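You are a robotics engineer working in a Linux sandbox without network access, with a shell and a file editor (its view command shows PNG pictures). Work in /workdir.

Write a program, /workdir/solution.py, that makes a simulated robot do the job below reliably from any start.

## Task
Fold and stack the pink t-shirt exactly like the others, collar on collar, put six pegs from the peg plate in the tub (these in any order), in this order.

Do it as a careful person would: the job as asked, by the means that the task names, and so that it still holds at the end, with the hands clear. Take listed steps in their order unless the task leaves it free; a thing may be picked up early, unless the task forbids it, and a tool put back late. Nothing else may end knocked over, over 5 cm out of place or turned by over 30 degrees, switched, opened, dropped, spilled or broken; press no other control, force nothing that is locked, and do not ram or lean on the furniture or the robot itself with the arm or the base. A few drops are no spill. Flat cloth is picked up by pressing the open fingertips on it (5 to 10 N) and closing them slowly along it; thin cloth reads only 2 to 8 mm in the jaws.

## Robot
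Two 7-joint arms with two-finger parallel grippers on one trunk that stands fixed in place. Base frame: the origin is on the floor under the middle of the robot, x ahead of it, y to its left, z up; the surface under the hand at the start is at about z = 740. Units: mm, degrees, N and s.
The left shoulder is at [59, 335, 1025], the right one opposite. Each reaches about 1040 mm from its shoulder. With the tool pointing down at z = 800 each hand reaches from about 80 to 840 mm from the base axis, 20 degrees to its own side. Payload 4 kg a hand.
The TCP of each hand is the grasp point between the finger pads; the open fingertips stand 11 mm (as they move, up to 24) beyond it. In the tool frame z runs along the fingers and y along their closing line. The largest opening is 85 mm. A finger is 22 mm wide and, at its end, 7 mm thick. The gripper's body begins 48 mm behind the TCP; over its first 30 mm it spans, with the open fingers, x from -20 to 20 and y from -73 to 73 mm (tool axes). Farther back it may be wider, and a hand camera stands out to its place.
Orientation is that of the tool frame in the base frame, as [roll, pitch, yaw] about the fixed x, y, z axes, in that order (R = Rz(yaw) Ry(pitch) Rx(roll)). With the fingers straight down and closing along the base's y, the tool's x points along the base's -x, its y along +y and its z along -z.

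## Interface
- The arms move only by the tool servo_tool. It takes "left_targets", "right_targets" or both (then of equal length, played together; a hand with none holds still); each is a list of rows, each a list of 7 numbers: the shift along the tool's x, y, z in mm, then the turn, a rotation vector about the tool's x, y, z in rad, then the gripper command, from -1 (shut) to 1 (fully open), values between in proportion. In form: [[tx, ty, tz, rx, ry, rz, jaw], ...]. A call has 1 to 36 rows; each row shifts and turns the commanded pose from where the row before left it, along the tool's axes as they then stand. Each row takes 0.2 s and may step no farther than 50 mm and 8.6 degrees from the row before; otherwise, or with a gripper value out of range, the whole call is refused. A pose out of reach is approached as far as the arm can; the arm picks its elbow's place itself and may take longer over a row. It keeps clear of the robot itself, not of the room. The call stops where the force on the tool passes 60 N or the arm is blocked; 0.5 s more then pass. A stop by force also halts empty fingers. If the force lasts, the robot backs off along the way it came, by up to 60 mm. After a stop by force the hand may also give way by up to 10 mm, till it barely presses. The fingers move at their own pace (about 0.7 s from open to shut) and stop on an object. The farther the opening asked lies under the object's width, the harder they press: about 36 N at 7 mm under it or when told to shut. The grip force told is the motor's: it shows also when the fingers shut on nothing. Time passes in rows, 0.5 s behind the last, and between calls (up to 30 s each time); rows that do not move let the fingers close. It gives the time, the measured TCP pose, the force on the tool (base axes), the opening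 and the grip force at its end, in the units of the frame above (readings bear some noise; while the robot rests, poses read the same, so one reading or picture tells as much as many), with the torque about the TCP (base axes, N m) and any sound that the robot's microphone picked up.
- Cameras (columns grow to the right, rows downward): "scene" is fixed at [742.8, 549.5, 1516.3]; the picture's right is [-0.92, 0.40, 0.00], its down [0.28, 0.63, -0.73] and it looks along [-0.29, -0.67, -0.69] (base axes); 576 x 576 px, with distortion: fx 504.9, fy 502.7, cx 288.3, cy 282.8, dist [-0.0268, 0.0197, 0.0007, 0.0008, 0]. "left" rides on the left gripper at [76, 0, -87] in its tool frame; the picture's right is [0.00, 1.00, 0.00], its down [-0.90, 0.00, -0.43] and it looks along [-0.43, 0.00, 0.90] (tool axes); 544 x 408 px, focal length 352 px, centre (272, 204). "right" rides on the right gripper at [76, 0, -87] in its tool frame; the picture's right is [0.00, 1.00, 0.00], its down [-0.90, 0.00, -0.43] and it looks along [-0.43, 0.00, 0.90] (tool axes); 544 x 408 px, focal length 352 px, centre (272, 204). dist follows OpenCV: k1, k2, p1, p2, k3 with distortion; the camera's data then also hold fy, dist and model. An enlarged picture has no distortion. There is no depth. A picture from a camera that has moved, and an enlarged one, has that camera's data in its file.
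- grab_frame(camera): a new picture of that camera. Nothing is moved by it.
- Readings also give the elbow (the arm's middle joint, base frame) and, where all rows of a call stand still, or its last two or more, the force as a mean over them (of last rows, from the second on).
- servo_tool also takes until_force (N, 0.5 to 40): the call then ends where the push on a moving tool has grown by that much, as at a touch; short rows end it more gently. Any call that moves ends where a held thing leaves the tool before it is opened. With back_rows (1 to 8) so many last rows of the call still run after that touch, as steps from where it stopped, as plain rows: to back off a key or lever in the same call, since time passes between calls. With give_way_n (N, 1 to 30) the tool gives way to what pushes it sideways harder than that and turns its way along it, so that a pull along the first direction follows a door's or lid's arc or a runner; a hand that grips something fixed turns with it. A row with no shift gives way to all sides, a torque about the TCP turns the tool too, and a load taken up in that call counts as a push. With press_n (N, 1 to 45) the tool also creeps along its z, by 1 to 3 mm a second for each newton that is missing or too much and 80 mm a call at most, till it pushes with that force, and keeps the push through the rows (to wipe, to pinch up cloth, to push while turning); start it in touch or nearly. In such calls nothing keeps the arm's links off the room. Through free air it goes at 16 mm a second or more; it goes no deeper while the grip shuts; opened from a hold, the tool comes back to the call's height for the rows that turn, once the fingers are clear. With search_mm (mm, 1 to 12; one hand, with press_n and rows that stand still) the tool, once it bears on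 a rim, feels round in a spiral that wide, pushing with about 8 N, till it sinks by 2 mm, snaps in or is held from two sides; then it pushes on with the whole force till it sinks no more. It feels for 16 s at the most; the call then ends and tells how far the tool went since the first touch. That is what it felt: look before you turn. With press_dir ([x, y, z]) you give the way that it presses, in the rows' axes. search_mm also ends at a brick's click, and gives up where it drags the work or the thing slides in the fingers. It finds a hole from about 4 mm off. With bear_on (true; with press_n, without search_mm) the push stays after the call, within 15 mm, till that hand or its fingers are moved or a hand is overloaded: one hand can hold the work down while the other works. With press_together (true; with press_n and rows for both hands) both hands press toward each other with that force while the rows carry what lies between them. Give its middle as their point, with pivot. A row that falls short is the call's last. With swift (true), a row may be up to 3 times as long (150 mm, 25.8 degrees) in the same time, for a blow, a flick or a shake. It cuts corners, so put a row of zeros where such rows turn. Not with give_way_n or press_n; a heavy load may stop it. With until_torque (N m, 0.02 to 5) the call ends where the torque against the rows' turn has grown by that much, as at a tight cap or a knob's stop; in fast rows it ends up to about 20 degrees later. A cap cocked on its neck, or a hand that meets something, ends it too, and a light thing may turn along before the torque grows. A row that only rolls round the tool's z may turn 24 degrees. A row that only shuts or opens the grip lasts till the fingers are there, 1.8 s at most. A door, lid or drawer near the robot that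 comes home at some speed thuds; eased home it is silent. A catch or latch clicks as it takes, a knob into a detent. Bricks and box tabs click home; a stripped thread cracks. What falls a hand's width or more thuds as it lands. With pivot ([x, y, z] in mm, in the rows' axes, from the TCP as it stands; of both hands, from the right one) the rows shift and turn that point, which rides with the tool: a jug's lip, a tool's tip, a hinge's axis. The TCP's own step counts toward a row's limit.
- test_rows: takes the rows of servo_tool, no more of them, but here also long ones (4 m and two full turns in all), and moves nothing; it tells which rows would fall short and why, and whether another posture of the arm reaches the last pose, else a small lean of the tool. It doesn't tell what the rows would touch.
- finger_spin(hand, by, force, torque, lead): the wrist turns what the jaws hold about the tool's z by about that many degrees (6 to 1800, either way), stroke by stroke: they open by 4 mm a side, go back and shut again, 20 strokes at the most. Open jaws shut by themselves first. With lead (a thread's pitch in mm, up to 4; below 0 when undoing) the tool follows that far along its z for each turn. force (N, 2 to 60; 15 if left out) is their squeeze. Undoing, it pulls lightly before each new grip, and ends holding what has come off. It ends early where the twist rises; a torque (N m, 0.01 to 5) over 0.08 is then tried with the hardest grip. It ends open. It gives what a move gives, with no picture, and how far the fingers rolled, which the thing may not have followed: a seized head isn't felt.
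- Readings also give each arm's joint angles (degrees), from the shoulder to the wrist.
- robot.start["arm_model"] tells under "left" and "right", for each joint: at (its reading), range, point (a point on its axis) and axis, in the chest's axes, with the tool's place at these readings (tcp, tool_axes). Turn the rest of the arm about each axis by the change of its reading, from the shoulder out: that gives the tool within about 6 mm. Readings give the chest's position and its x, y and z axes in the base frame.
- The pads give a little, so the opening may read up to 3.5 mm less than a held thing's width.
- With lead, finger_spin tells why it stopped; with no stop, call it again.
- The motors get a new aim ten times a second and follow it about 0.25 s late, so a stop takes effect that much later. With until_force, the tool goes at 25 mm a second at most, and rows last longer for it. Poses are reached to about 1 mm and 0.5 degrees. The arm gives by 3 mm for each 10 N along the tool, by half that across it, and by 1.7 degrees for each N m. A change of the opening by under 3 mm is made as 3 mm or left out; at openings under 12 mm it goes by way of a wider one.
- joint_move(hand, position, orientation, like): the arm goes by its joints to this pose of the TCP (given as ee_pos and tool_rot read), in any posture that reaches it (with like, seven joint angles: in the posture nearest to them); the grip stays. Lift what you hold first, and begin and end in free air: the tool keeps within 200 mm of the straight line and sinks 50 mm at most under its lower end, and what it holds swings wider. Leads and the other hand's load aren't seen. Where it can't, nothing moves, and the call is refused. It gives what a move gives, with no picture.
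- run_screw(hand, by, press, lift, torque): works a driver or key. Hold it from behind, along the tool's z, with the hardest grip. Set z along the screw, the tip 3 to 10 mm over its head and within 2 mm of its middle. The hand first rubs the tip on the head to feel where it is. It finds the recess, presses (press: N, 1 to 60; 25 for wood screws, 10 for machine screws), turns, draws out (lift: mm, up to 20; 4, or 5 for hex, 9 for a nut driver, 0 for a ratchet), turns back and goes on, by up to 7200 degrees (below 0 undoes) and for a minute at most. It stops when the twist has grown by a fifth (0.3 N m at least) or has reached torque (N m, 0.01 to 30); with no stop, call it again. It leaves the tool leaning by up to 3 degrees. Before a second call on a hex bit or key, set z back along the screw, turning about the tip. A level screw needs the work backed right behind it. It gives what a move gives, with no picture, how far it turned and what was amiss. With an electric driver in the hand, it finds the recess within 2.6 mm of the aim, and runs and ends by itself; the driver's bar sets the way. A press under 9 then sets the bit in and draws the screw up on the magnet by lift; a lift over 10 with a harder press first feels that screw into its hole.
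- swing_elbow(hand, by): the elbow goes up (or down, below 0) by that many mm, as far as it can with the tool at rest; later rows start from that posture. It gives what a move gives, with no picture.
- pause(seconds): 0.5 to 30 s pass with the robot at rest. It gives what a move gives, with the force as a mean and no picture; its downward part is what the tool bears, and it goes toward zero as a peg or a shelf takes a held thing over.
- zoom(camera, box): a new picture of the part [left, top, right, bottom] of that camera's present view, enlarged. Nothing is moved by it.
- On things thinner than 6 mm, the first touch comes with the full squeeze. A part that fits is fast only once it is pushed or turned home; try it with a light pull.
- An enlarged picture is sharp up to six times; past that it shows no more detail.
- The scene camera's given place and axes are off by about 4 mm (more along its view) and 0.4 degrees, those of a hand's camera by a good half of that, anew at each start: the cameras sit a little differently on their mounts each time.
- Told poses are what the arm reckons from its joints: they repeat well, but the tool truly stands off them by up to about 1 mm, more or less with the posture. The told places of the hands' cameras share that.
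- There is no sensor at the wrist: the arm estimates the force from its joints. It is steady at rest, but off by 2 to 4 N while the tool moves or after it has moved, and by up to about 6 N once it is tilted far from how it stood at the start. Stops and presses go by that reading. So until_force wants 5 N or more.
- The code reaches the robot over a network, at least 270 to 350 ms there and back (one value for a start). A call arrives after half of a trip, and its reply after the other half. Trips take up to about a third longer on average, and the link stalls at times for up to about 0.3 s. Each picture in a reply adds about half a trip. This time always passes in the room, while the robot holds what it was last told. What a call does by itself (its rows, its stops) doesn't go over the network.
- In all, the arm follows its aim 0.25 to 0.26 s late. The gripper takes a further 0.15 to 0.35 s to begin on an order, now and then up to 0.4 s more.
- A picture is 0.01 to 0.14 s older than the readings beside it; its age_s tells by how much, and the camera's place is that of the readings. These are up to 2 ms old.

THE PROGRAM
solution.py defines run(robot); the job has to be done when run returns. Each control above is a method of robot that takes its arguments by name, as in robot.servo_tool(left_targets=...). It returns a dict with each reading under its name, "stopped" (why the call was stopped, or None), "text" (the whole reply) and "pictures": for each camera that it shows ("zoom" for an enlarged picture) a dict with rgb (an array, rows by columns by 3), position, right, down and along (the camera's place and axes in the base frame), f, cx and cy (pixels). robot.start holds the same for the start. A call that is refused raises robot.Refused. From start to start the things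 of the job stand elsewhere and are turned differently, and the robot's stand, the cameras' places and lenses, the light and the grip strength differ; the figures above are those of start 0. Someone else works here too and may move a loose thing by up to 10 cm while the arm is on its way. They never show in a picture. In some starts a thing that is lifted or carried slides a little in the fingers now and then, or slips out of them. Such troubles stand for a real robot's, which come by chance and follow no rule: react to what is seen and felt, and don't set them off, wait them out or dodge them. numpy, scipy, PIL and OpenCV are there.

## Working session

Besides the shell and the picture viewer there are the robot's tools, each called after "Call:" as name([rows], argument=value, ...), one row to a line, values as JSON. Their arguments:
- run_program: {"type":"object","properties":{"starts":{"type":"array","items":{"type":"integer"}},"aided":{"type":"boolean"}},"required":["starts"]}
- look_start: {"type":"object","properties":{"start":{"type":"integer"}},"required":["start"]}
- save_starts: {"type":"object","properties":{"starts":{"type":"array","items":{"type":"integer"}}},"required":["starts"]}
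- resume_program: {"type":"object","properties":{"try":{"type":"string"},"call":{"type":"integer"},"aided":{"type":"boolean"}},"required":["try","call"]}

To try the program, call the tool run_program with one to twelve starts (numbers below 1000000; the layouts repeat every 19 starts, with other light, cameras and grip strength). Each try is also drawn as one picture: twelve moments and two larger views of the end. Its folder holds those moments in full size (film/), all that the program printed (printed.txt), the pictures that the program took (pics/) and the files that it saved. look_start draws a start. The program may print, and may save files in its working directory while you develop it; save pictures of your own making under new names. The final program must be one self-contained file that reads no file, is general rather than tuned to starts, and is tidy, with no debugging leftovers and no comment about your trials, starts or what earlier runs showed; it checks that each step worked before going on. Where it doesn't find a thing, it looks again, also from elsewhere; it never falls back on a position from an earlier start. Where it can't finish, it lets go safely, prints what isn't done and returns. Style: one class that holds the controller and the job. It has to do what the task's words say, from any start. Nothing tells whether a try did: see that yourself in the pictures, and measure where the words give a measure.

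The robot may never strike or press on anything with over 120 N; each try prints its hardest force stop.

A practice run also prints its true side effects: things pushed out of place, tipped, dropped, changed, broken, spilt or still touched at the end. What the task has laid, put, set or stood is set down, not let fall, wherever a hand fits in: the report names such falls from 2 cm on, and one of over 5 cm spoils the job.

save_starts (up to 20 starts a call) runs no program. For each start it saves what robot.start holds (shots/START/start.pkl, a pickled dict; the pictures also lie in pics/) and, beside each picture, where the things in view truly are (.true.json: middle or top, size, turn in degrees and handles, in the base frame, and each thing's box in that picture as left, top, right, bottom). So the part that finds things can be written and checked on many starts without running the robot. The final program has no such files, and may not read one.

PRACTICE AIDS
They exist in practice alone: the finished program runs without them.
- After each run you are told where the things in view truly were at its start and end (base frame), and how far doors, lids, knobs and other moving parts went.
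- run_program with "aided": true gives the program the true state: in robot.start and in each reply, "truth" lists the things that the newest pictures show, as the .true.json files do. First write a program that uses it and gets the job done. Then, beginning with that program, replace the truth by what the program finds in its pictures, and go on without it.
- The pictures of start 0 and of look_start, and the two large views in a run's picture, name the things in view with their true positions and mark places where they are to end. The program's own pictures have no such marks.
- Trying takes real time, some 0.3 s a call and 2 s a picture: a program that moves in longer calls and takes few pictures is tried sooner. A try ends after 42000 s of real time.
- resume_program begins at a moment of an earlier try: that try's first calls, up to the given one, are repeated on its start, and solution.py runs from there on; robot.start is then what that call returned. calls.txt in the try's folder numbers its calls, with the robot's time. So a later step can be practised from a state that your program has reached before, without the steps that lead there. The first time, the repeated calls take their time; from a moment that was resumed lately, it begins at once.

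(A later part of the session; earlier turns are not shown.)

View /workdir/tmp/v.png

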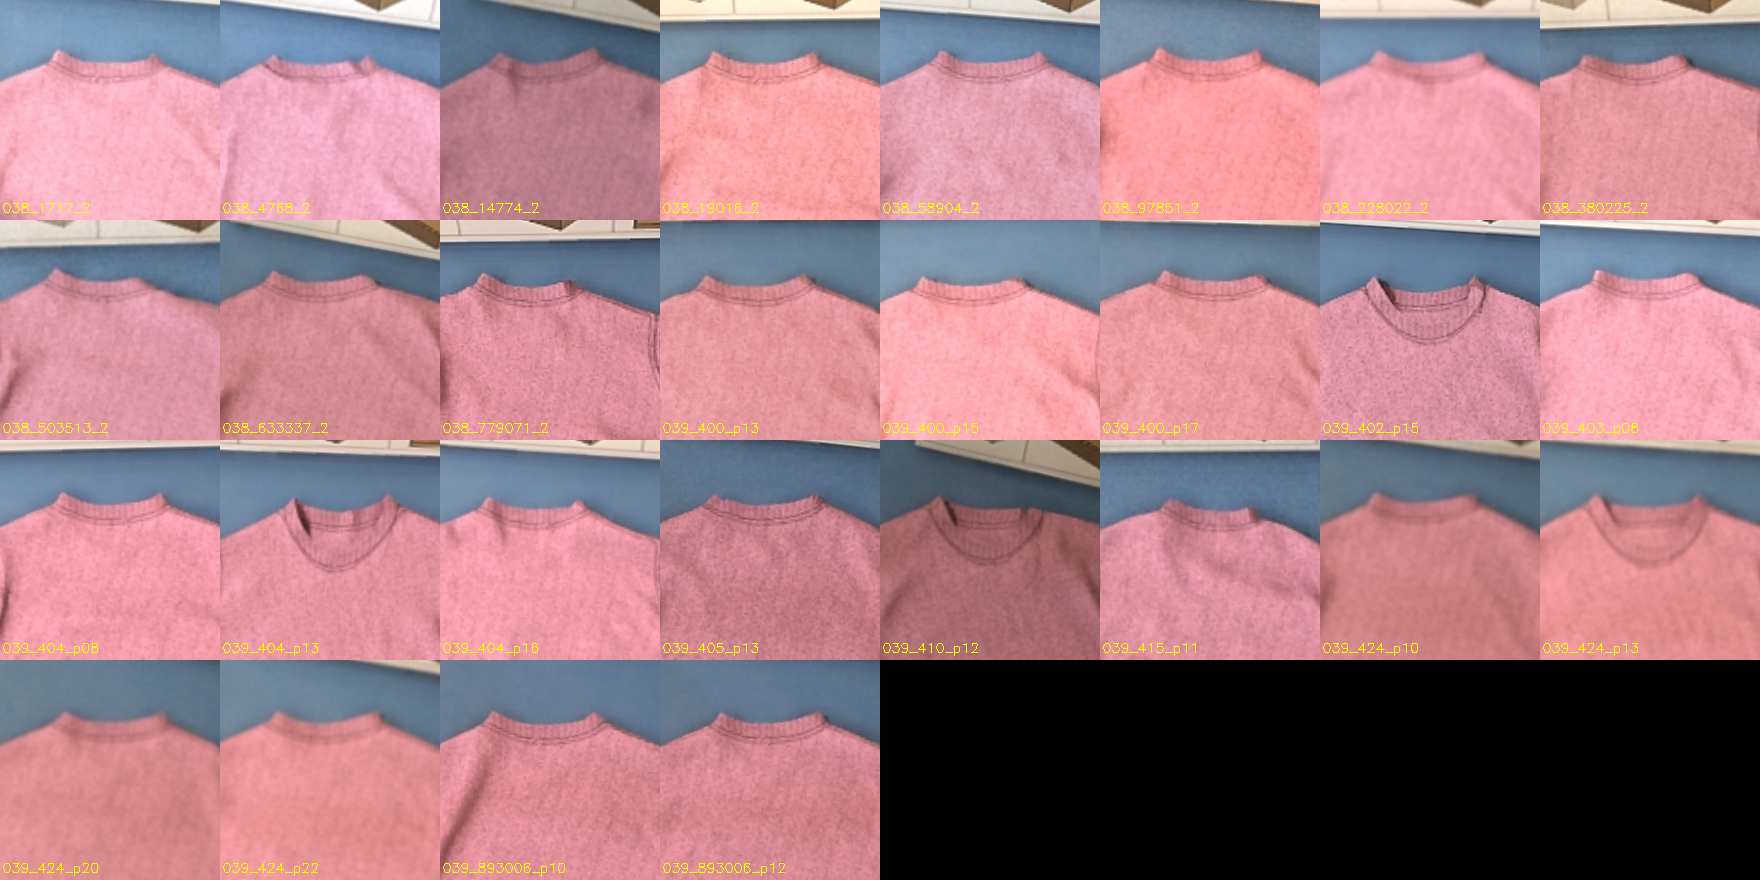

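```bash
cd /workdir; ls; ls tmp | head -100; wc -l src/*.py solution.py
```

```text
__pycache__
build.sh
core.py
dev.py
devjob.py
devlib.py
exp1.py
exp2.py
fake.py
final.py
job.py
mk.py
mm.py
mont.py
om.py
pics
runs
see.py
shots
solution.py
src
start0
strip.py
tmp
vis.py
cmp.py
col.py
collect.py
count
crease.py
crown.py
dbg.py
dry2.py
dry39.py
e1.py
e2.py
e3.py
e39.py
e4.py
ed.py
face.py
fin.py
fin2.py
final031.py
final035.py
final038.py
fk2.py
flat.py
flat2.py
flat3.py
flat_038.pkl
flat_all.pkl
geo.py
grips.py
half.py
half2.py
half3.py
heap_pics.pkl
hem.py
hybrid.py
last.py
lay.py
m0.png
m1.png
m2.png
m3.png
m4.png
o.png
pegchk.py
pegcol.py
pk.py
reachmax.py
replay.py
seq.png
seq.py
seq2.png
skew.py
slips.py
sol013.py
solution025.py
solution028.py
src013
src016
src017
src019
src020
src025
src028
src031
src035
src038
st.py
st2.py
states.pkl
strip_run.py
sv.py
t1.py
t2.py
tp.py
traychk.py
tubs.png
tubs.py
v.png
v0.png
v1.png
v2.png
v_close.png
w.png
watch.py
   153 src/a_head.py
   125 src/b_see.py
   282 src/c_arm.py
   599 src/d_job.py
   115 src/e_pegs.py
  1204 solution.py
  2478 total
```

```bash
cd /workdir; cat src/a_head.py src/b_see.py
```

```text
"""Folds the pink t-shirt, stacks it on the pile of folded shirts, then puts the six pegs in the tub.

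The shirt is drawn out of its heap, spread by its sleeves, turned over by its hem so that it lies
flat on its front, folded in from both sides, folded in half, and laid on the pile collar up.
For that last step the pile's tray is slid within reach of both hands, and afterwards put back.
Lengths are in mm and angles in degrees, in the robot's base frame.
"""
import re
from contextlib import suppress
from itertools import chain, product

import cv2
import numpy as np
from scipy import ndimage
from scipy.optimize import least_squares
from scipy.spatial import cKDTree
from scipy.spatial.transform import Rotation

# The robot.
HANDS = ("left", "right")
SIDE = {"left": 1, "right": -1}
SHOULDER = {"left": np.array([59.0, 335.0, 1025.0]), "right": np.array([59.0, -335.0, 1025.0])}
UPPER_ARM, FOREARM, WRIST_TO_TCP, TCP_TO_TIP = 421.0, 314.0, 310.0, 24.2
# The bulk of a hand as balls (x, y, z, radius) in the tool frame.
HAND_BALLS = np.array([(80, 0, -90, 28), (0, 0, -80, 42), (0, 0, -180, 50), (0, 0, -310, 60),
                       (0, 42, -45, 24), (0, -42, -45, 24)])
PINCH_REACH = 970.0  # how far from its shoulder a hand can pinch cloth on the table
EMPTY = 1.2  # shut jaws that read less than this hold nothing

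# Heights and sizes of the things. Their places are taken from pictures.
TABLE = 740.0
HEAP_TOP = TABLE + 111
PILE_TOP, PILE_WIDTH, PILE_LENGTH = TABLE + 46, 189.0, 229.0
TRAY_HALF = np.array([112.5, 135.0])
TUB_FLOOR, TUB_RIM, TUB_RADIUS = TABLE + 4, TABLE + 75, 58.0
PEGS, PEG_FOOT, PEG_HEIGHT = 6, TABLE + 4, 16.0
PEG_GRIP, PEG_HELD = 11.0, 13.5  # the opening asked for a peg, and the least that is read with one in the jaws

# Half the outline of the flat shirt: u across from its middle, v down from the collar.
HALF_SHIRT = np.array([(0, 13), (51, 0), (62, 13), (135, 44), (247, 114), (198, 195), (162, 185), (162, 437), (0, 437)], float)
SHIRT_LENGTH, SHIRT_WIDTH, SLEEVE_REACH = 437.0, 324.0, 240.0

# The folds.
CREASE = 88.0  # how far from the shirt's middle its sides are folded in
SLEEVE_PULL = 22.0  # how far a sleeve is drawn toward the collar, which keeps the side seam taut
HEM_STOP = 88.0  # how far short of the collar's edge the hands lay the hem
HEM_DRIFT = 4.0  # how far the laid hem settles toward the side that was folded last
FOLD_GAIN = 13.0  # how far the fold moves on over the pile as the hands let go of it

# Directions in which a hand seeks a corner of the shirt's outline: out to its own side, and toward the robot.
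NEAR_CORNER, SIDE_TIP, SLEEVE_TIP, FAR_CORNER, FAR_TIP = (1, 0.55), (1, 0.2), (1, -0.2), (0.6, -1), (0.2, -1)

# Ways of two hands that lay hanging cloth: v, height, and how far the fingers lean toward the cloth.
SLEEVE_LAY = [(110, 420, 30), (45, 385, 45), (85, 305, 45), (240, 135, 25), (385, 40, 0), (415, 14, 0)]
HEM_LAY = [(-15, 470, 30), (-15, 428, 45), (15, 408, 45), (28, 355, 45), (196, 156, 25), (378, 36, 0), (416, 8, 0)]
STACK_LAY = [(250, 190, 0), (195, 172, 0), (100, 105, 17), (40, 52, 31), (0, 14, 35)]

# The grid on which the table is mapped.
MAP_ORIGIN, MAP_CELL, MAP_SHAPE = np.array([60.0, -1500.0]), 4.0, (290, 750)


class Mishap(Exception):
    """A step did not come out as it should."""


class Miss(Mishap):
    """A grip failed before anything was moved, so the step can simply be tried again."""


# ---------------------------------------------------------------- plane geometry

def unit(degrees):
    return np.stack([np.cos(np.radians(degrees)), np.sin(np.radians(degrees))], -1)


def bearing(vector):
    return float(np.degrees(np.arctan2(vector[1], vector[0])))


def wrap(degrees, period=360.0):
    return (degrees + period / 2) % period - period / 2


def norm(vectors):
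    return np.linalg.norm(vectors, axis=-1)


def place(frame, points):
    """A frame is (x, y, bearing of v); its points are (u, v), with u a quarter turn clockwise from v."""
    points = np.asarray(points, float)
    return frame[..., :2] + points[..., :1] * unit(frame[..., 2] - 90) + points[..., 1:] * unit(frame[..., 2])


def local(frame, points):
    """The inverse of `place`."""
    return (np.asarray(points, float) - frame[:2]) @ unit(frame[2] - np.array([90, 0])).T


def heading(frame, way):
    return bearing(place(frame, way) - frame[:2])


def resample(ring, step):
    ring = np.vstack([ring, ring[:1]])
    way = np.r_[0, np.cumsum(norm(np.diff(ring, axis=0)))]
    at = np.arange(0, way[-1], step)
    return np.c_[np.interp(at, way, ring[:, 0]), np.interp(at, way, ring[:, 1])]


def area(ring):
    return cv2.contourArea(ring.astype(np.float32))


def middle(ring):
    moments = cv2.moments(ring.astype(np.float32))
    return np.array([moments["m10"], moments["m01"]]) / moments["m00"]


def box(ring):
    """The smallest rectangle round a ring: middle, width, length and bearing of the length."""
    centre, (a, b), angle = cv2.minAreaRect(ring.astype(np.float32))
    return np.array(centre), min(a, b), max(a, b), angle if a > b else angle + 90


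def corner(ring, way, among=slice(None)):
    """The ring's farthest point along `way`, and the unit vector from there into the ring."""
    tip = ring[among][np.argmax(ring[among] @ way)]
    inward = ring[norm(ring - tip) < 35].mean(0) - tip
    return tip, inward / max(norm(inward), 1e-6)


def register(model, ring, frame):
    """Moves the frame till its model points lie on the ring. Also gives each point's distance from it."""
    tree = cKDTree(ring)
    for scale in (15.0, 3.0):
        fit = least_squares(lambda d: tree.query(place(frame + d - 100, model))[0], np.full(3, 100.0),
                            loss="cauchy", f_scale=scale, diff_step=0.004, x_scale=[1, 1, 0.3], max_nfev=25)
        frame = frame + fit.x - 100
    return frame, tree.query(place(frame, model))[0]


SHIRT = resample(np.vstack([HALF_SHIRT, HALF_SHIRT[::-1] * [-1, 1]]), 8.0)
TRAY = resample(np.array([(-1, -1), (1, -1), (1, 1), (-1, 1)]) * TRAY_HALF, 6.0)


def fit_shirt(ring):
    """The frame of a flat shirt with this outline, and the misfit of each point of its model."""
    tree = cKDTree(ring)
    frames = [np.r_[middle(ring) - middle(SHIRT)[1] * unit(turn), turn] for turn in range(0, 360, 10)]
    frames.sort(key=lambda frame: np.minimum(tree.query(place(frame, SHIRT))[0], 40).mean())
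    return min((register(SHIRT, ring, frame) for frame in frames[:2]), key=lambda fit: np.minimum(fit[1], 40).mean())


# ---------------------------------------------------------------- pictures

def ground(picture, pixels, z):
    """Where the rays through these pixels (column, row) meet the level z."""
    flat = (np.asarray(pixels, float) + 0.5 - [picture["cx"], picture["cy"]]) / picture["f"]
    rays = flat[:, :1] * picture["right"] + flat[:, 1:] * picture["down"] + picture["along"]
    eye = np.asarray(picture["position"], float)
    return eye[:2] + rays[:, :2] * ((z - eye[2]) / np.minimum(rays[:, 2], -0.05))[:, None]


def sample(picture, layer, points, z):
    """The values of a per-pixel layer at a grid of places (x, y) on the level z; 0 outside the picture."""
    rays = np.dstack([points, np.full(points.shape[:2], z)]) - picture["position"]
    scale = picture["f"] / np.maximum(rays @ picture["along"], 1e-3)
    columns = np.clip(rays @ picture["right"] * scale + picture["cx"] - 0.5, -9, 9999).astype(np.float32)
    rows = np.clip(rays @ picture["down"] * scale + picture["cy"] - 0.5, -9, 9999).astype(np.float32)
    return cv2.remap(layer.astype(np.float32), columns, rows, cv2.INTER_LINEAR)


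def colours(picture):
    """Masks of the colours that matter, with the camera's cast judged from the blue table."""
    rgb = cv2.GaussianBlur(picture["rgb"].astype(np.float32), (0, 0), 0.7)
    red, green, blue = np.moveaxis(np.log(rgb + 4), -1, 0)
    warm, purple = red - blue, red + blue - 2 * green
    if (warm < -0.25).mean() > 0.05:
        purple = purple - np.clip(np.median(purple[warm < -0.25]), -0.12, 0.06)
    lit = rgb.max(-1) > 45
    masks = {
        "table": (warm < -0.15) & (np.abs(purple) < 0.085),
        "pink": (purple > 0.28) & (red - green < 0.95) & (red - green > 0.16) & (blue - green > -0.12),
        "cyan": (warm < -0.06) & (purple < -0.075) & lit,
        "brown": (warm > 0.3) & (purple < 0.28),
        "yellow": (warm > 0.2) & (purple < -0.05 - 0.3 * warm) & lit,
        "white": (warm > -0.13) & (warm < 0.33) & (np.abs(purple) < 0.13) & (rgb.max(-1) > 70),
    }
    return {name: mask if name == "yellow" else ndimage.binary_opening(mask) for name, mask in masks.items()}


def outlines(picture, mask, z):
    """The blobs of a mask as (outline on the level z, whether it is wholly in the picture), largest first."""
    found = []
    for pixels in cv2.findContours(mask.astype(np.uint8), cv2.RETR_EXTERNAL, cv2.CHAIN_APPROX_NONE)[0]:
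        if cv2.contourArea(pixels) >= 40:
            pixels = pixels[:, 0]
            whole = pixels.min() > 2 and (pixels.max(0) < np.array(mask.shape[::-1]) - 3).all()
            smooth = ndimage.gaussian_filter1d(pixels.astype(float), 1.2, axis=0, mode="wrap")
            found.append((resample(ground(picture, smooth, z), 1.0), bool(whole)))
    return sorted(found, key=lambda blob: -area(blob[0]))


def find_pink(picture, z):
    """The pink shirt's outline on the level z, or None."""
    blobs = outlines(picture, colours(picture)["pink"], z)
    return blobs[0][0] if blobs and area(blobs[0][0]) > 6000 else None


def find_pile(picture):
    """The frame of the top shirt (its middle, with v toward the collar), and whether all of it is in view."""
    cyan = colours(picture)["cyan"]
    for ring, whole in outlines(picture, cyan, PILE_TOP - 5):
        centre, _, length, along = box(ring)
        if area(ring) < 9000 or length > 1.25 * PILE_LENGTH:
            continue
        grid = np.stack(np.meshgrid(np.arange(-60, 61, 2.0), np.arange(25, 96, 2.0)), -1)
        shade = cv2.GaussianBlur(np.log(picture["rgb"][..., 1] + 4.0), (0, 0), 1.0)
        creases = []
        for end in (grid, -grid):
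            points = place(np.r_[centre, along], end)
            inside = ndimage.binary_erosion(sample(picture, cyan, points, PILE_TOP) > 0.5, iterations=6, border_value=1)
            lines = np.abs(ndimage.gaussian_laplace(sample(picture, shade, points, PILE_TOP), 2.0))
            creases.append((lines * inside).sum() / (inside.sum() + 1))
        frame = np.r_[centre, wrap(along + (180 if creases[1] > creases[0] else 0))]
        return frame, whole and area(ring) > 0.75 * PILE_WIDTH * PILE_LENGTH
    return None, False


def find_tray(picture, guess):
    """The frame of the tray under a shirt, turned by less than a quarter from `guess`. Its collar end shows best."""
    masks = colours(picture)
    laden = ndimage.binary_closing(masks["brown"] | masks["cyan"] | masks["yellow"] | masks["pink"], iterations=2)
    for ring, _ in outlines(picture, laden, TABLE + 10):
        if cv2.pointPolygonTest(ring.astype(np.float32), tuple(guess[:2]), False) > 0:
            fits = [register(TRAY, ring, guess + (0, 0, turn)) for turn in range(-80, 81, 20)]
            frame = min(fits, key=lambda fit: np.minimum(fit[1], 20).mean())[0]
            frame[2] = guess[2] + wrap(frame[2] - guess[2], 180)
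            frame, misfit = register(TRAY[TRAY[:, 1] > 0], ring, frame)
            if np.median(misfit) < 3:
                return frame
    return None


def find_tub(picture):
    """The middle of the tub's rim: a circle that is white just inside and not just outside."""
    steps = np.arange(-600, 601, 2.0)
    grid = np.stack(np.meshgrid(steps, steps, indexing="ij"), -1) + np.asarray(picture["position"][:2])
    white = sample(picture, colours(picture)["white"], grid, TUB_RIM)
    radii = 2 * np.hypot(*np.mgrid[-36:37, -36:37]) - TUB_RADIUS
    inner, outer = (radii > -7) & (radii < 0), (radii > 1) & (radii < 8)
    score = cv2.filter2D(white, -1, (inner / inner.sum() - outer / outer.sum()).astype(np.float32))
    best = np.unravel_index(np.argmax(score), score.shape)
    if score[best] < 0.53:
        return None
    return grid[(score > 0.9 * score[best]) & (norm(grid - grid[best]) < 12)].mean(0)


def find_pegs(picture):
    """Yellow things of a peg's size that stand out from what is round them, each as a frame with v along it."""
    _, green, blue = np.moveaxis(picture["rgb"] + 4.0, -1, 0)
    level, pegs = PEG_FOOT + 0.6 * PEG_HEIGHT, []
    for ring, whole in outlines(picture, colours(picture)["yellow"], level):
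        hull = resample(cv2.convexHull(ring.astype(np.float32))[:, 0].astype(float), 1.0)
        if not whole or len(hull) < 130:
            continue
        moments = cv2.moments(hull.astype(np.float32))
        frame = np.r_[middle(hull), bearing((moments["mu20"] - moments["mu02"], 2 * moments["mu11"])) / 2]
        shape = local(frame, hull)
        width, length = np.ptp(shape, axis=0)
        inside, around = (sample(picture, green - blue / 2, place(frame, shape * scale)[None], level)
                          for scale in (0.6, (1 + 10 / width, 1.2)))
        vivid = np.percentile(sample(picture, green / blue, ring[None], level), 75) > 1.5
        if 62 < length < 92 and 11 < width < 38 and vivid and np.percentile(around, 60) < 0.66 * np.percentile(inside, 75):
            pegs.append(np.r_[place(frame, (0, shape[:, 1].min() + length / 2)), frame[2]])
    return pegs
```

```bash
cd /workdir; cat src/c_arm.py
```

```text
# ---------------------------------------------------------------- poses
# A pose is (x, y, z of the TCP, azimuth of the tool's x, lean x, lean y, opening). The lean tells by how
# many degrees, and to which side, the fingers point away from straight down.

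def tool_axes(poses):
    c, s = np.cos(np.radians(poses[..., 3])), np.sin(np.radians(poses[..., 3]))
    zero = np.zeros_like(c)
    upright = np.stack([c, s, zero, s, -c, zero, zero, zero, zero - 1], -1).reshape(*c.shape, 3, 3)
    return Rotation.from_rotvec(np.stack([poses[..., 5], -poses[..., 4], zero], -1), degrees=True).as_matrix() @ upright


def poses_at(points, az, leans, opening, offsets):
    """The poses that put the tool's points `offsets` at `points`, one for each lean."""
    poses = np.zeros((len(leans), 7))
    poses[:, 3], poses[:, 4:6], poses[:, 6] = az, leans, opening
    poses[:, :3] = points - (tool_axes(poses) @ np.asarray(offsets, float)[..., None])[..., 0]
    return poses


def strain(hand, poses):
    """How far (mm or degrees) poses lie outside the arm's comfortable range; 0 inside."""
    fingers = tool_axes(poses)[..., 2]
    arm = poses[..., :3] - WRIST_TO_TCP * fingers - SHOULDER[hand]
    span = np.clip(norm(arm), 266, 712)[..., None]
    line = arm / norm(arm)[..., None]
    up = [0, 0, 1] - line[..., 2:] * line
    along = (span ** 2 + FOREARM ** 2 - UPPER_ARM ** 2) / (2 * span)
    forearm = (along * line - np.sqrt(FOREARM ** 2 - along ** 2) * up / (norm(up)[..., None] + 1e-9)) / FOREARM
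    bend = np.degrees(np.arccos(np.clip((forearm * fingers).sum(-1), -1, 1)))
    return np.abs(norm(arm) - span[..., 0]) + np.maximum(bend - 106, 0) + np.maximum(110 - arm[..., 0], 0)


def carried(poses, points):
    """Where points of the tool frame are, for each pose."""
    return poses[:, None, :3] + np.einsum("nij,kj->nki", tool_axes(poses), np.asarray(points, float))


def gaps(left, right):
    """The room between the two hands, for each pair of poses."""
    centres, radii = HAND_BALLS[:, :3], HAND_BALLS[:, 3]
    apart = norm(carried(left, centres)[:, None, :, None] - carried(right, centres)[None, :, None])
    return (apart - radii - radii[:, None]).min((2, 3))


def outward(hand, point):
    """The bearing from a hand's shoulder to a point."""
    return bearing(np.asarray(point[:2]) - SHOULDER[hand][:2])


def finger_length(opening):
    """How far the fingertips stand beyond the TCP."""
    return TCP_TO_TIP - 57.15 * (1 - np.sqrt(1 - (opening / 114.3 - 0.103) ** 2))


def shifted(pose, by=(0, 0, 0), opening=None):
    return np.r_[pose[:3] + by, pose[3:6], pose[6] if opening is None else opening]


def servo_rows(path):
    """The rows for servo_tool that lead from each pose of a path to the next."""
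    rows = []
    for a, b in zip(path, path[1:]):
        axes = tool_axes(a)
        turn = Rotation.from_matrix(axes.T @ tool_axes(b)).as_rotvec()
        rows.append(np.r_[axes.T @ (b[:3] - a[:3]), turn, np.clip(b[6] / 42.5 - 1, -1, 1)].tolist())
    return rows


def clearance(free):
    """For each cell of a map, how far it lies inside the free part (below 0: outside)."""
    return MAP_CELL * (ndimage.distance_transform_edt(free) - ndimage.distance_transform_edt(~free))


LEANS = np.stack(np.meshgrid(np.arange(-100, 101, 4.0), np.arange(-100, 101, 4.0)), -1).reshape(-1, 2)


class Job:
    """Controls the two arms and does the job."""

    def __init__(self, robot):
        self.robot = robot
        self.now = robot.start
        self.aim = {}  # the pose that each hand was last told to take
        for hand in HANDS:
            roll = self.now[hand + "_joint angles"][6]
            self.aim[hand] = self.measured(hand, outward(hand, self.now[hand + "_ee_pos"]) - SIDE[hand] * roll)
        self.margin = 20  # how far a hand that pinches cloth keeps from tall things
        self.cells = MAP_ORIGIN + MAP_CELL * np.stack(np.mgrid[:MAP_SHAPE[0], :MAP_SHAPE[1]], -1)
        self.bare = np.zeros(MAP_SHAPE, bool)
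        self.low = np.zeros(MAP_SHAPE, bool)
        self.views = []
        # From the map: the table's cells, front edge and right end, and the room at each cell for cloth, fingertips and hands.
        self.table = self.front = self.wall = self.room = self.tip_room = self.hand_room = None
        # Frames: where the flat shirt should lie, where it does lie, the pile, and its tray.
        self.plan = self.frame = self.pile = self.tray = None
        self.ring = None  # the pink shirt's outline as last seen
        self.folder = None  # the hand that folds the sides

    @staticmethod
    def retry(step, look):
        """Does a step; after a miss, looks and tries again."""
        for _ in range(2):
            try:
                return step()
            except Miss:
                look()
        return step()

    # ------------------------------------------------------------ moving

    def measured(self, hand, near_az):
        """The pose that the hand reads, its azimuth within half a turn of `near_az`."""
        axes = Rotation.from_euler("xyz", self.now[hand + "_tool_rot"], degrees=True).as_matrix()
        fingers = axes[:, 2]
        lean = unit(bearing(fingers)) * bearing((-fingers[2], norm(fingers[:2])))
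        upright = Rotation.from_rotvec([-lean[1], lean[0], 0.0], degrees=True).as_matrix() @ axes
        az = near_az + wrap(bearing(upright[:, 0]) - near_az)
        return np.r_[self.now[hand + "_ee_pos"], az, lean, self.now[hand + "_opening"]]

    def tip(self, hand):
        return self.aim[hand][:3] + TCP_TO_TIP * tool_axes(self.aim[hand])[:, 2]

    def pose(self, hand, point, az=None, opening=None, lean=(0, 0), offset=(0, 0, TCP_TO_TIP), shun=()):
        """The pose with the fingertips at a point, as near to the wished lean as the arm allows.

        `shun` holds the bearings toward which the lean had better not give way."""
        az = self.aim[hand][3] if az is None else az
        opening = self.aim[hand][6] if opening is None else opening
        options = poses_at(point, az, LEANS + lean, opening, offset)
        cost = 20 * strain(hand, options) + norm(LEANS) + 1e3 * (norm(LEANS + lean) > 105)
        cost += sum(3 * np.maximum(LEANS @ unit(way), 0) for way in shun)
        return options[np.argmin(cost)]

    def raised(self, hand, pose, height):
        """A pose that much higher, leaning more if the arm needs it."""
        return self.pose(hand, pose[:3] + (0, 0, height), pose[3], pose[6], pose[4:6], (0, 0, 0))

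    def best_hand(self, *points):
        """The hand that reaches all the points with the least lean."""
        def effort(hand):
            return max(norm(self.pose(hand, point)[4:6]) + 0.01 * norm(point - SHOULDER[hand]) for point in map(np.array, points))
        return min(HANDS, key=effort)

    def move(self, routes, step=48.0, resumes=8, **options):
        """Takes the hands through their waypoints together; a waypoint is a pose or (pose, step).

        Returns False if the touch asked for in the options ended the move."""
        routes = {hand: route if isinstance(route, list) else [route] for hand, route in routes.items()}
        paths = {hand: [self.aim[hand]] for hand in routes}
        for k in range(max(map(len, routes.values()))):
            goals, count = {}, 1
            for hand, route in routes.items():
                goal = route[min(k, len(route) - 1)]
                goals[hand], pace = goal if isinstance(goal, tuple) else (goal, step)
                change = goals[hand] - paths[hand][-1]
                turn = abs(change[3]) + norm(change[4:6])
                count = max(count, norm(change[:3]) / pace, turn / 8)
            for hand, goal in goals.items():
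                part = np.linspace(paths[hand][-1], goal, int(np.ceil(count - 1e-6)) + 1)[1:]
                part[:, 6] = goal[6]
                paths[hand].extend(part)
        count = len(paths[next(iter(paths))]) - 1
        for first in range(0, count, 36):
            parts = {hand: np.array(path[first:first + 37]) for hand, path in paths.items()}
            rows = {hand + "_targets": servo_rows(part) for hand, part in parts.items()}
            self.now = self.robot.servo_tool(**rows, **options)
            stopped = self.now["stopped"] or ""
            cut = re.search(r"row (\d+)", stopped + "".join(str(text) for key, text in self.now.items() if "out of reach" in key))
            done = min(first + (int(cut[1]) if cut else 36), count)
            for hand, path in paths.items():
                self.aim[hand] = path[done].copy()
                if stopped or cut:
                    self.aim[hand][:6] = self.measured(hand, path[done][3])[:6]
            if not (stopped or cut):
                continue
            unloaded = max(norm(self.now[hand + "_contact_force"]) for hand in paths) < 8
            if stopped and "held thing" not in stopped and not (unloaded and "blocked;" in stopped):
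                if "until_force" in options:
                    return False
                raise Mishap("the arm met something")
            if not resumes or not stopped and any(norm(self.aim[hand][:3] - path[done][:3]) > 30 for hand, path in paths.items()):
                raise Mishap("a place was out of reach")
            return self.move({hand: path[done + (not stopped):] for hand, path in paths.items()}, step, resumes - 1, **options)
        return True

    def swing(self, hand, pose):
        """Goes to a pose by the joints, into the posture with the elbow up and the wrist unwound."""
        axes = tool_axes(pose)
        out = outward(hand, pose[:3] - WRIST_TO_TCP * axes[:, 2])
        like = [-SIDE[hand] * out, 15, 0, 80, 0, 80, float(np.clip(-SIDE[hand] * (pose[3] - out), -170, 170))]
        try:
            self.now = self.robot.joint_move(hand=hand, position=pose[:3].tolist(), like=like,
                                             orientation=Rotation.from_matrix(axes).as_euler("xyz", degrees=True).tolist())
            self.aim[hand][:6] = self.measured(hand, pose[3])[:6] if self.now["stopped"] else pose[:6]
        except self.robot.Refused:
            self.move({hand: pose})

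    def straighten(self, hand):
        """Over many moves the elbow sinks to one side and the wrist may flip over, which uses up the joints' range."""
        joints, pose = self.now[hand + "_joint angles"], self.aim[hand].copy()
        if abs(joints[4]) > 90:  # a flipped wrist rolls back without a wide swing only while it is nearly straight
            ahead = np.r_[600, SHOULDER[hand][1], 1150, 0, 50, 0, pose[6]]
            with suppress(Mishap):
                self.move({hand: ahead}, resumes=0)
            self.swing(hand, ahead)
        if max(abs(joints[2]), abs(joints[4])) > 35:
            self.swing(hand, pose)

    def parked(self, hand, clear_of):
        """A pose high up on the hand's own side, well away from a place."""
        y = SIDE[hand] * max(260, SIDE[hand] * clear_of[1] + 500)
        return self.pose(hand, (440, y, 1130), 0, 85, (20, 0))

    def alone(self, hand, pose, place_of_work):
        """Takes one empty hand to a pose and the other out of its way."""
        other = HANDS[hand == "left"]
        goals = {hand: pose, other: self.parked(other, place_of_work)}
        with suppress(Mishap):
            self.move({each: self.raised(each, aim, np.clip(920 - aim[2], 0, 200)) for each, aim in self.aim.items()}, resumes=0)
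        try:
            self.move(goals)
        except Mishap:
            for each in (other, hand):
                self.swing(each, goals[each])
                self.aim[each][6] = goals[each][6]
        for each in HANDS:
            self.straighten(each)

    # ------------------------------------------------------------ looking

    def picture(self, hand):
        return self.robot.grab_frame(camera=hand)["pictures"][hand]

    def view(self, hand, point, distance, opening=85):
        """Looks down on a point, which comes to lie a little above the open fingers in the picture."""
        sight = np.array([76.0, 0.0, -87.0]) + distance * np.array([-0.35, 0.0, 0.937])
        self.alone(hand, self.pose(hand, point, 0, opening, (25, 0), sight), point)
        return self.picture(hand)

    def chart(self, picture):
        """Enters in the map where a picture shows bare table, and where nothing but flat wooden things."""
        masks = colours(picture)
        self.views.append(picture)
        self.bare |= sample(picture, masks["table"], self.cells, TABLE) > 0.5
        self.low |= sample(picture, masks["table"] | masks["brown"], self.cells, TABLE) > 0.5
        labels, _ = ndimage.label(ndimage.binary_opening(self.bare, iterations=2))
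        if not labels.any():
            raise Mishap("the table was not found")
        self.table = labels == 1 + np.argmax(np.bincount(labels.ravel())[1:])
        self.front, self.wall = np.percentile(self.cells[self.table][:, 0], 2), self.cells[self.table][:, 1].min()
        before = self.cells[..., 0] < self.front + 12
        self.room = clearance(self.table)
        self.tip_room = clearance(self.table | before)
        self.hand_room = clearance(ndimage.binary_closing(self.low, iterations=2) | before)

    @staticmethod
    def lookup(layer, points):
        cells = np.clip(np.rint((points[..., :2] - MAP_ORIGIN) / MAP_CELL).astype(int), 0, np.array(MAP_SHAPE) - 1)
        return layer[cells[..., 0], cells[..., 1]]

    def sweep(self):
        """Pictures from high up all along the table, keeping well inside the part of it seen so far."""
        for hand, way in (("right", -1), ("left", 1)):
            y = 250.0 * way
            for _ in range(4):
                self.alone(hand, self.pose(hand, (490, y, 1290), 0, 85, (37, 0)), (490, y))
                picture = self.picture(hand)
                self.chart(picture)
                yield picture
                farther = min(way * y + 300, (way * self.cells[self.table][:, 1]).max() - 280, 760)
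                if farther < way * y + 80:
                    break
                y = way * farther

    def search(self, find, what, pictures=None):
        """What `find` makes of the first picture that shows the thing; if none at hand does, new ones are taken."""
        for picture in chain(pictures or self.views[::-1], self.sweep()):
            found = find(picture)
            if found is not None:
                return found
        raise Mishap(f"{what} was not found")
```

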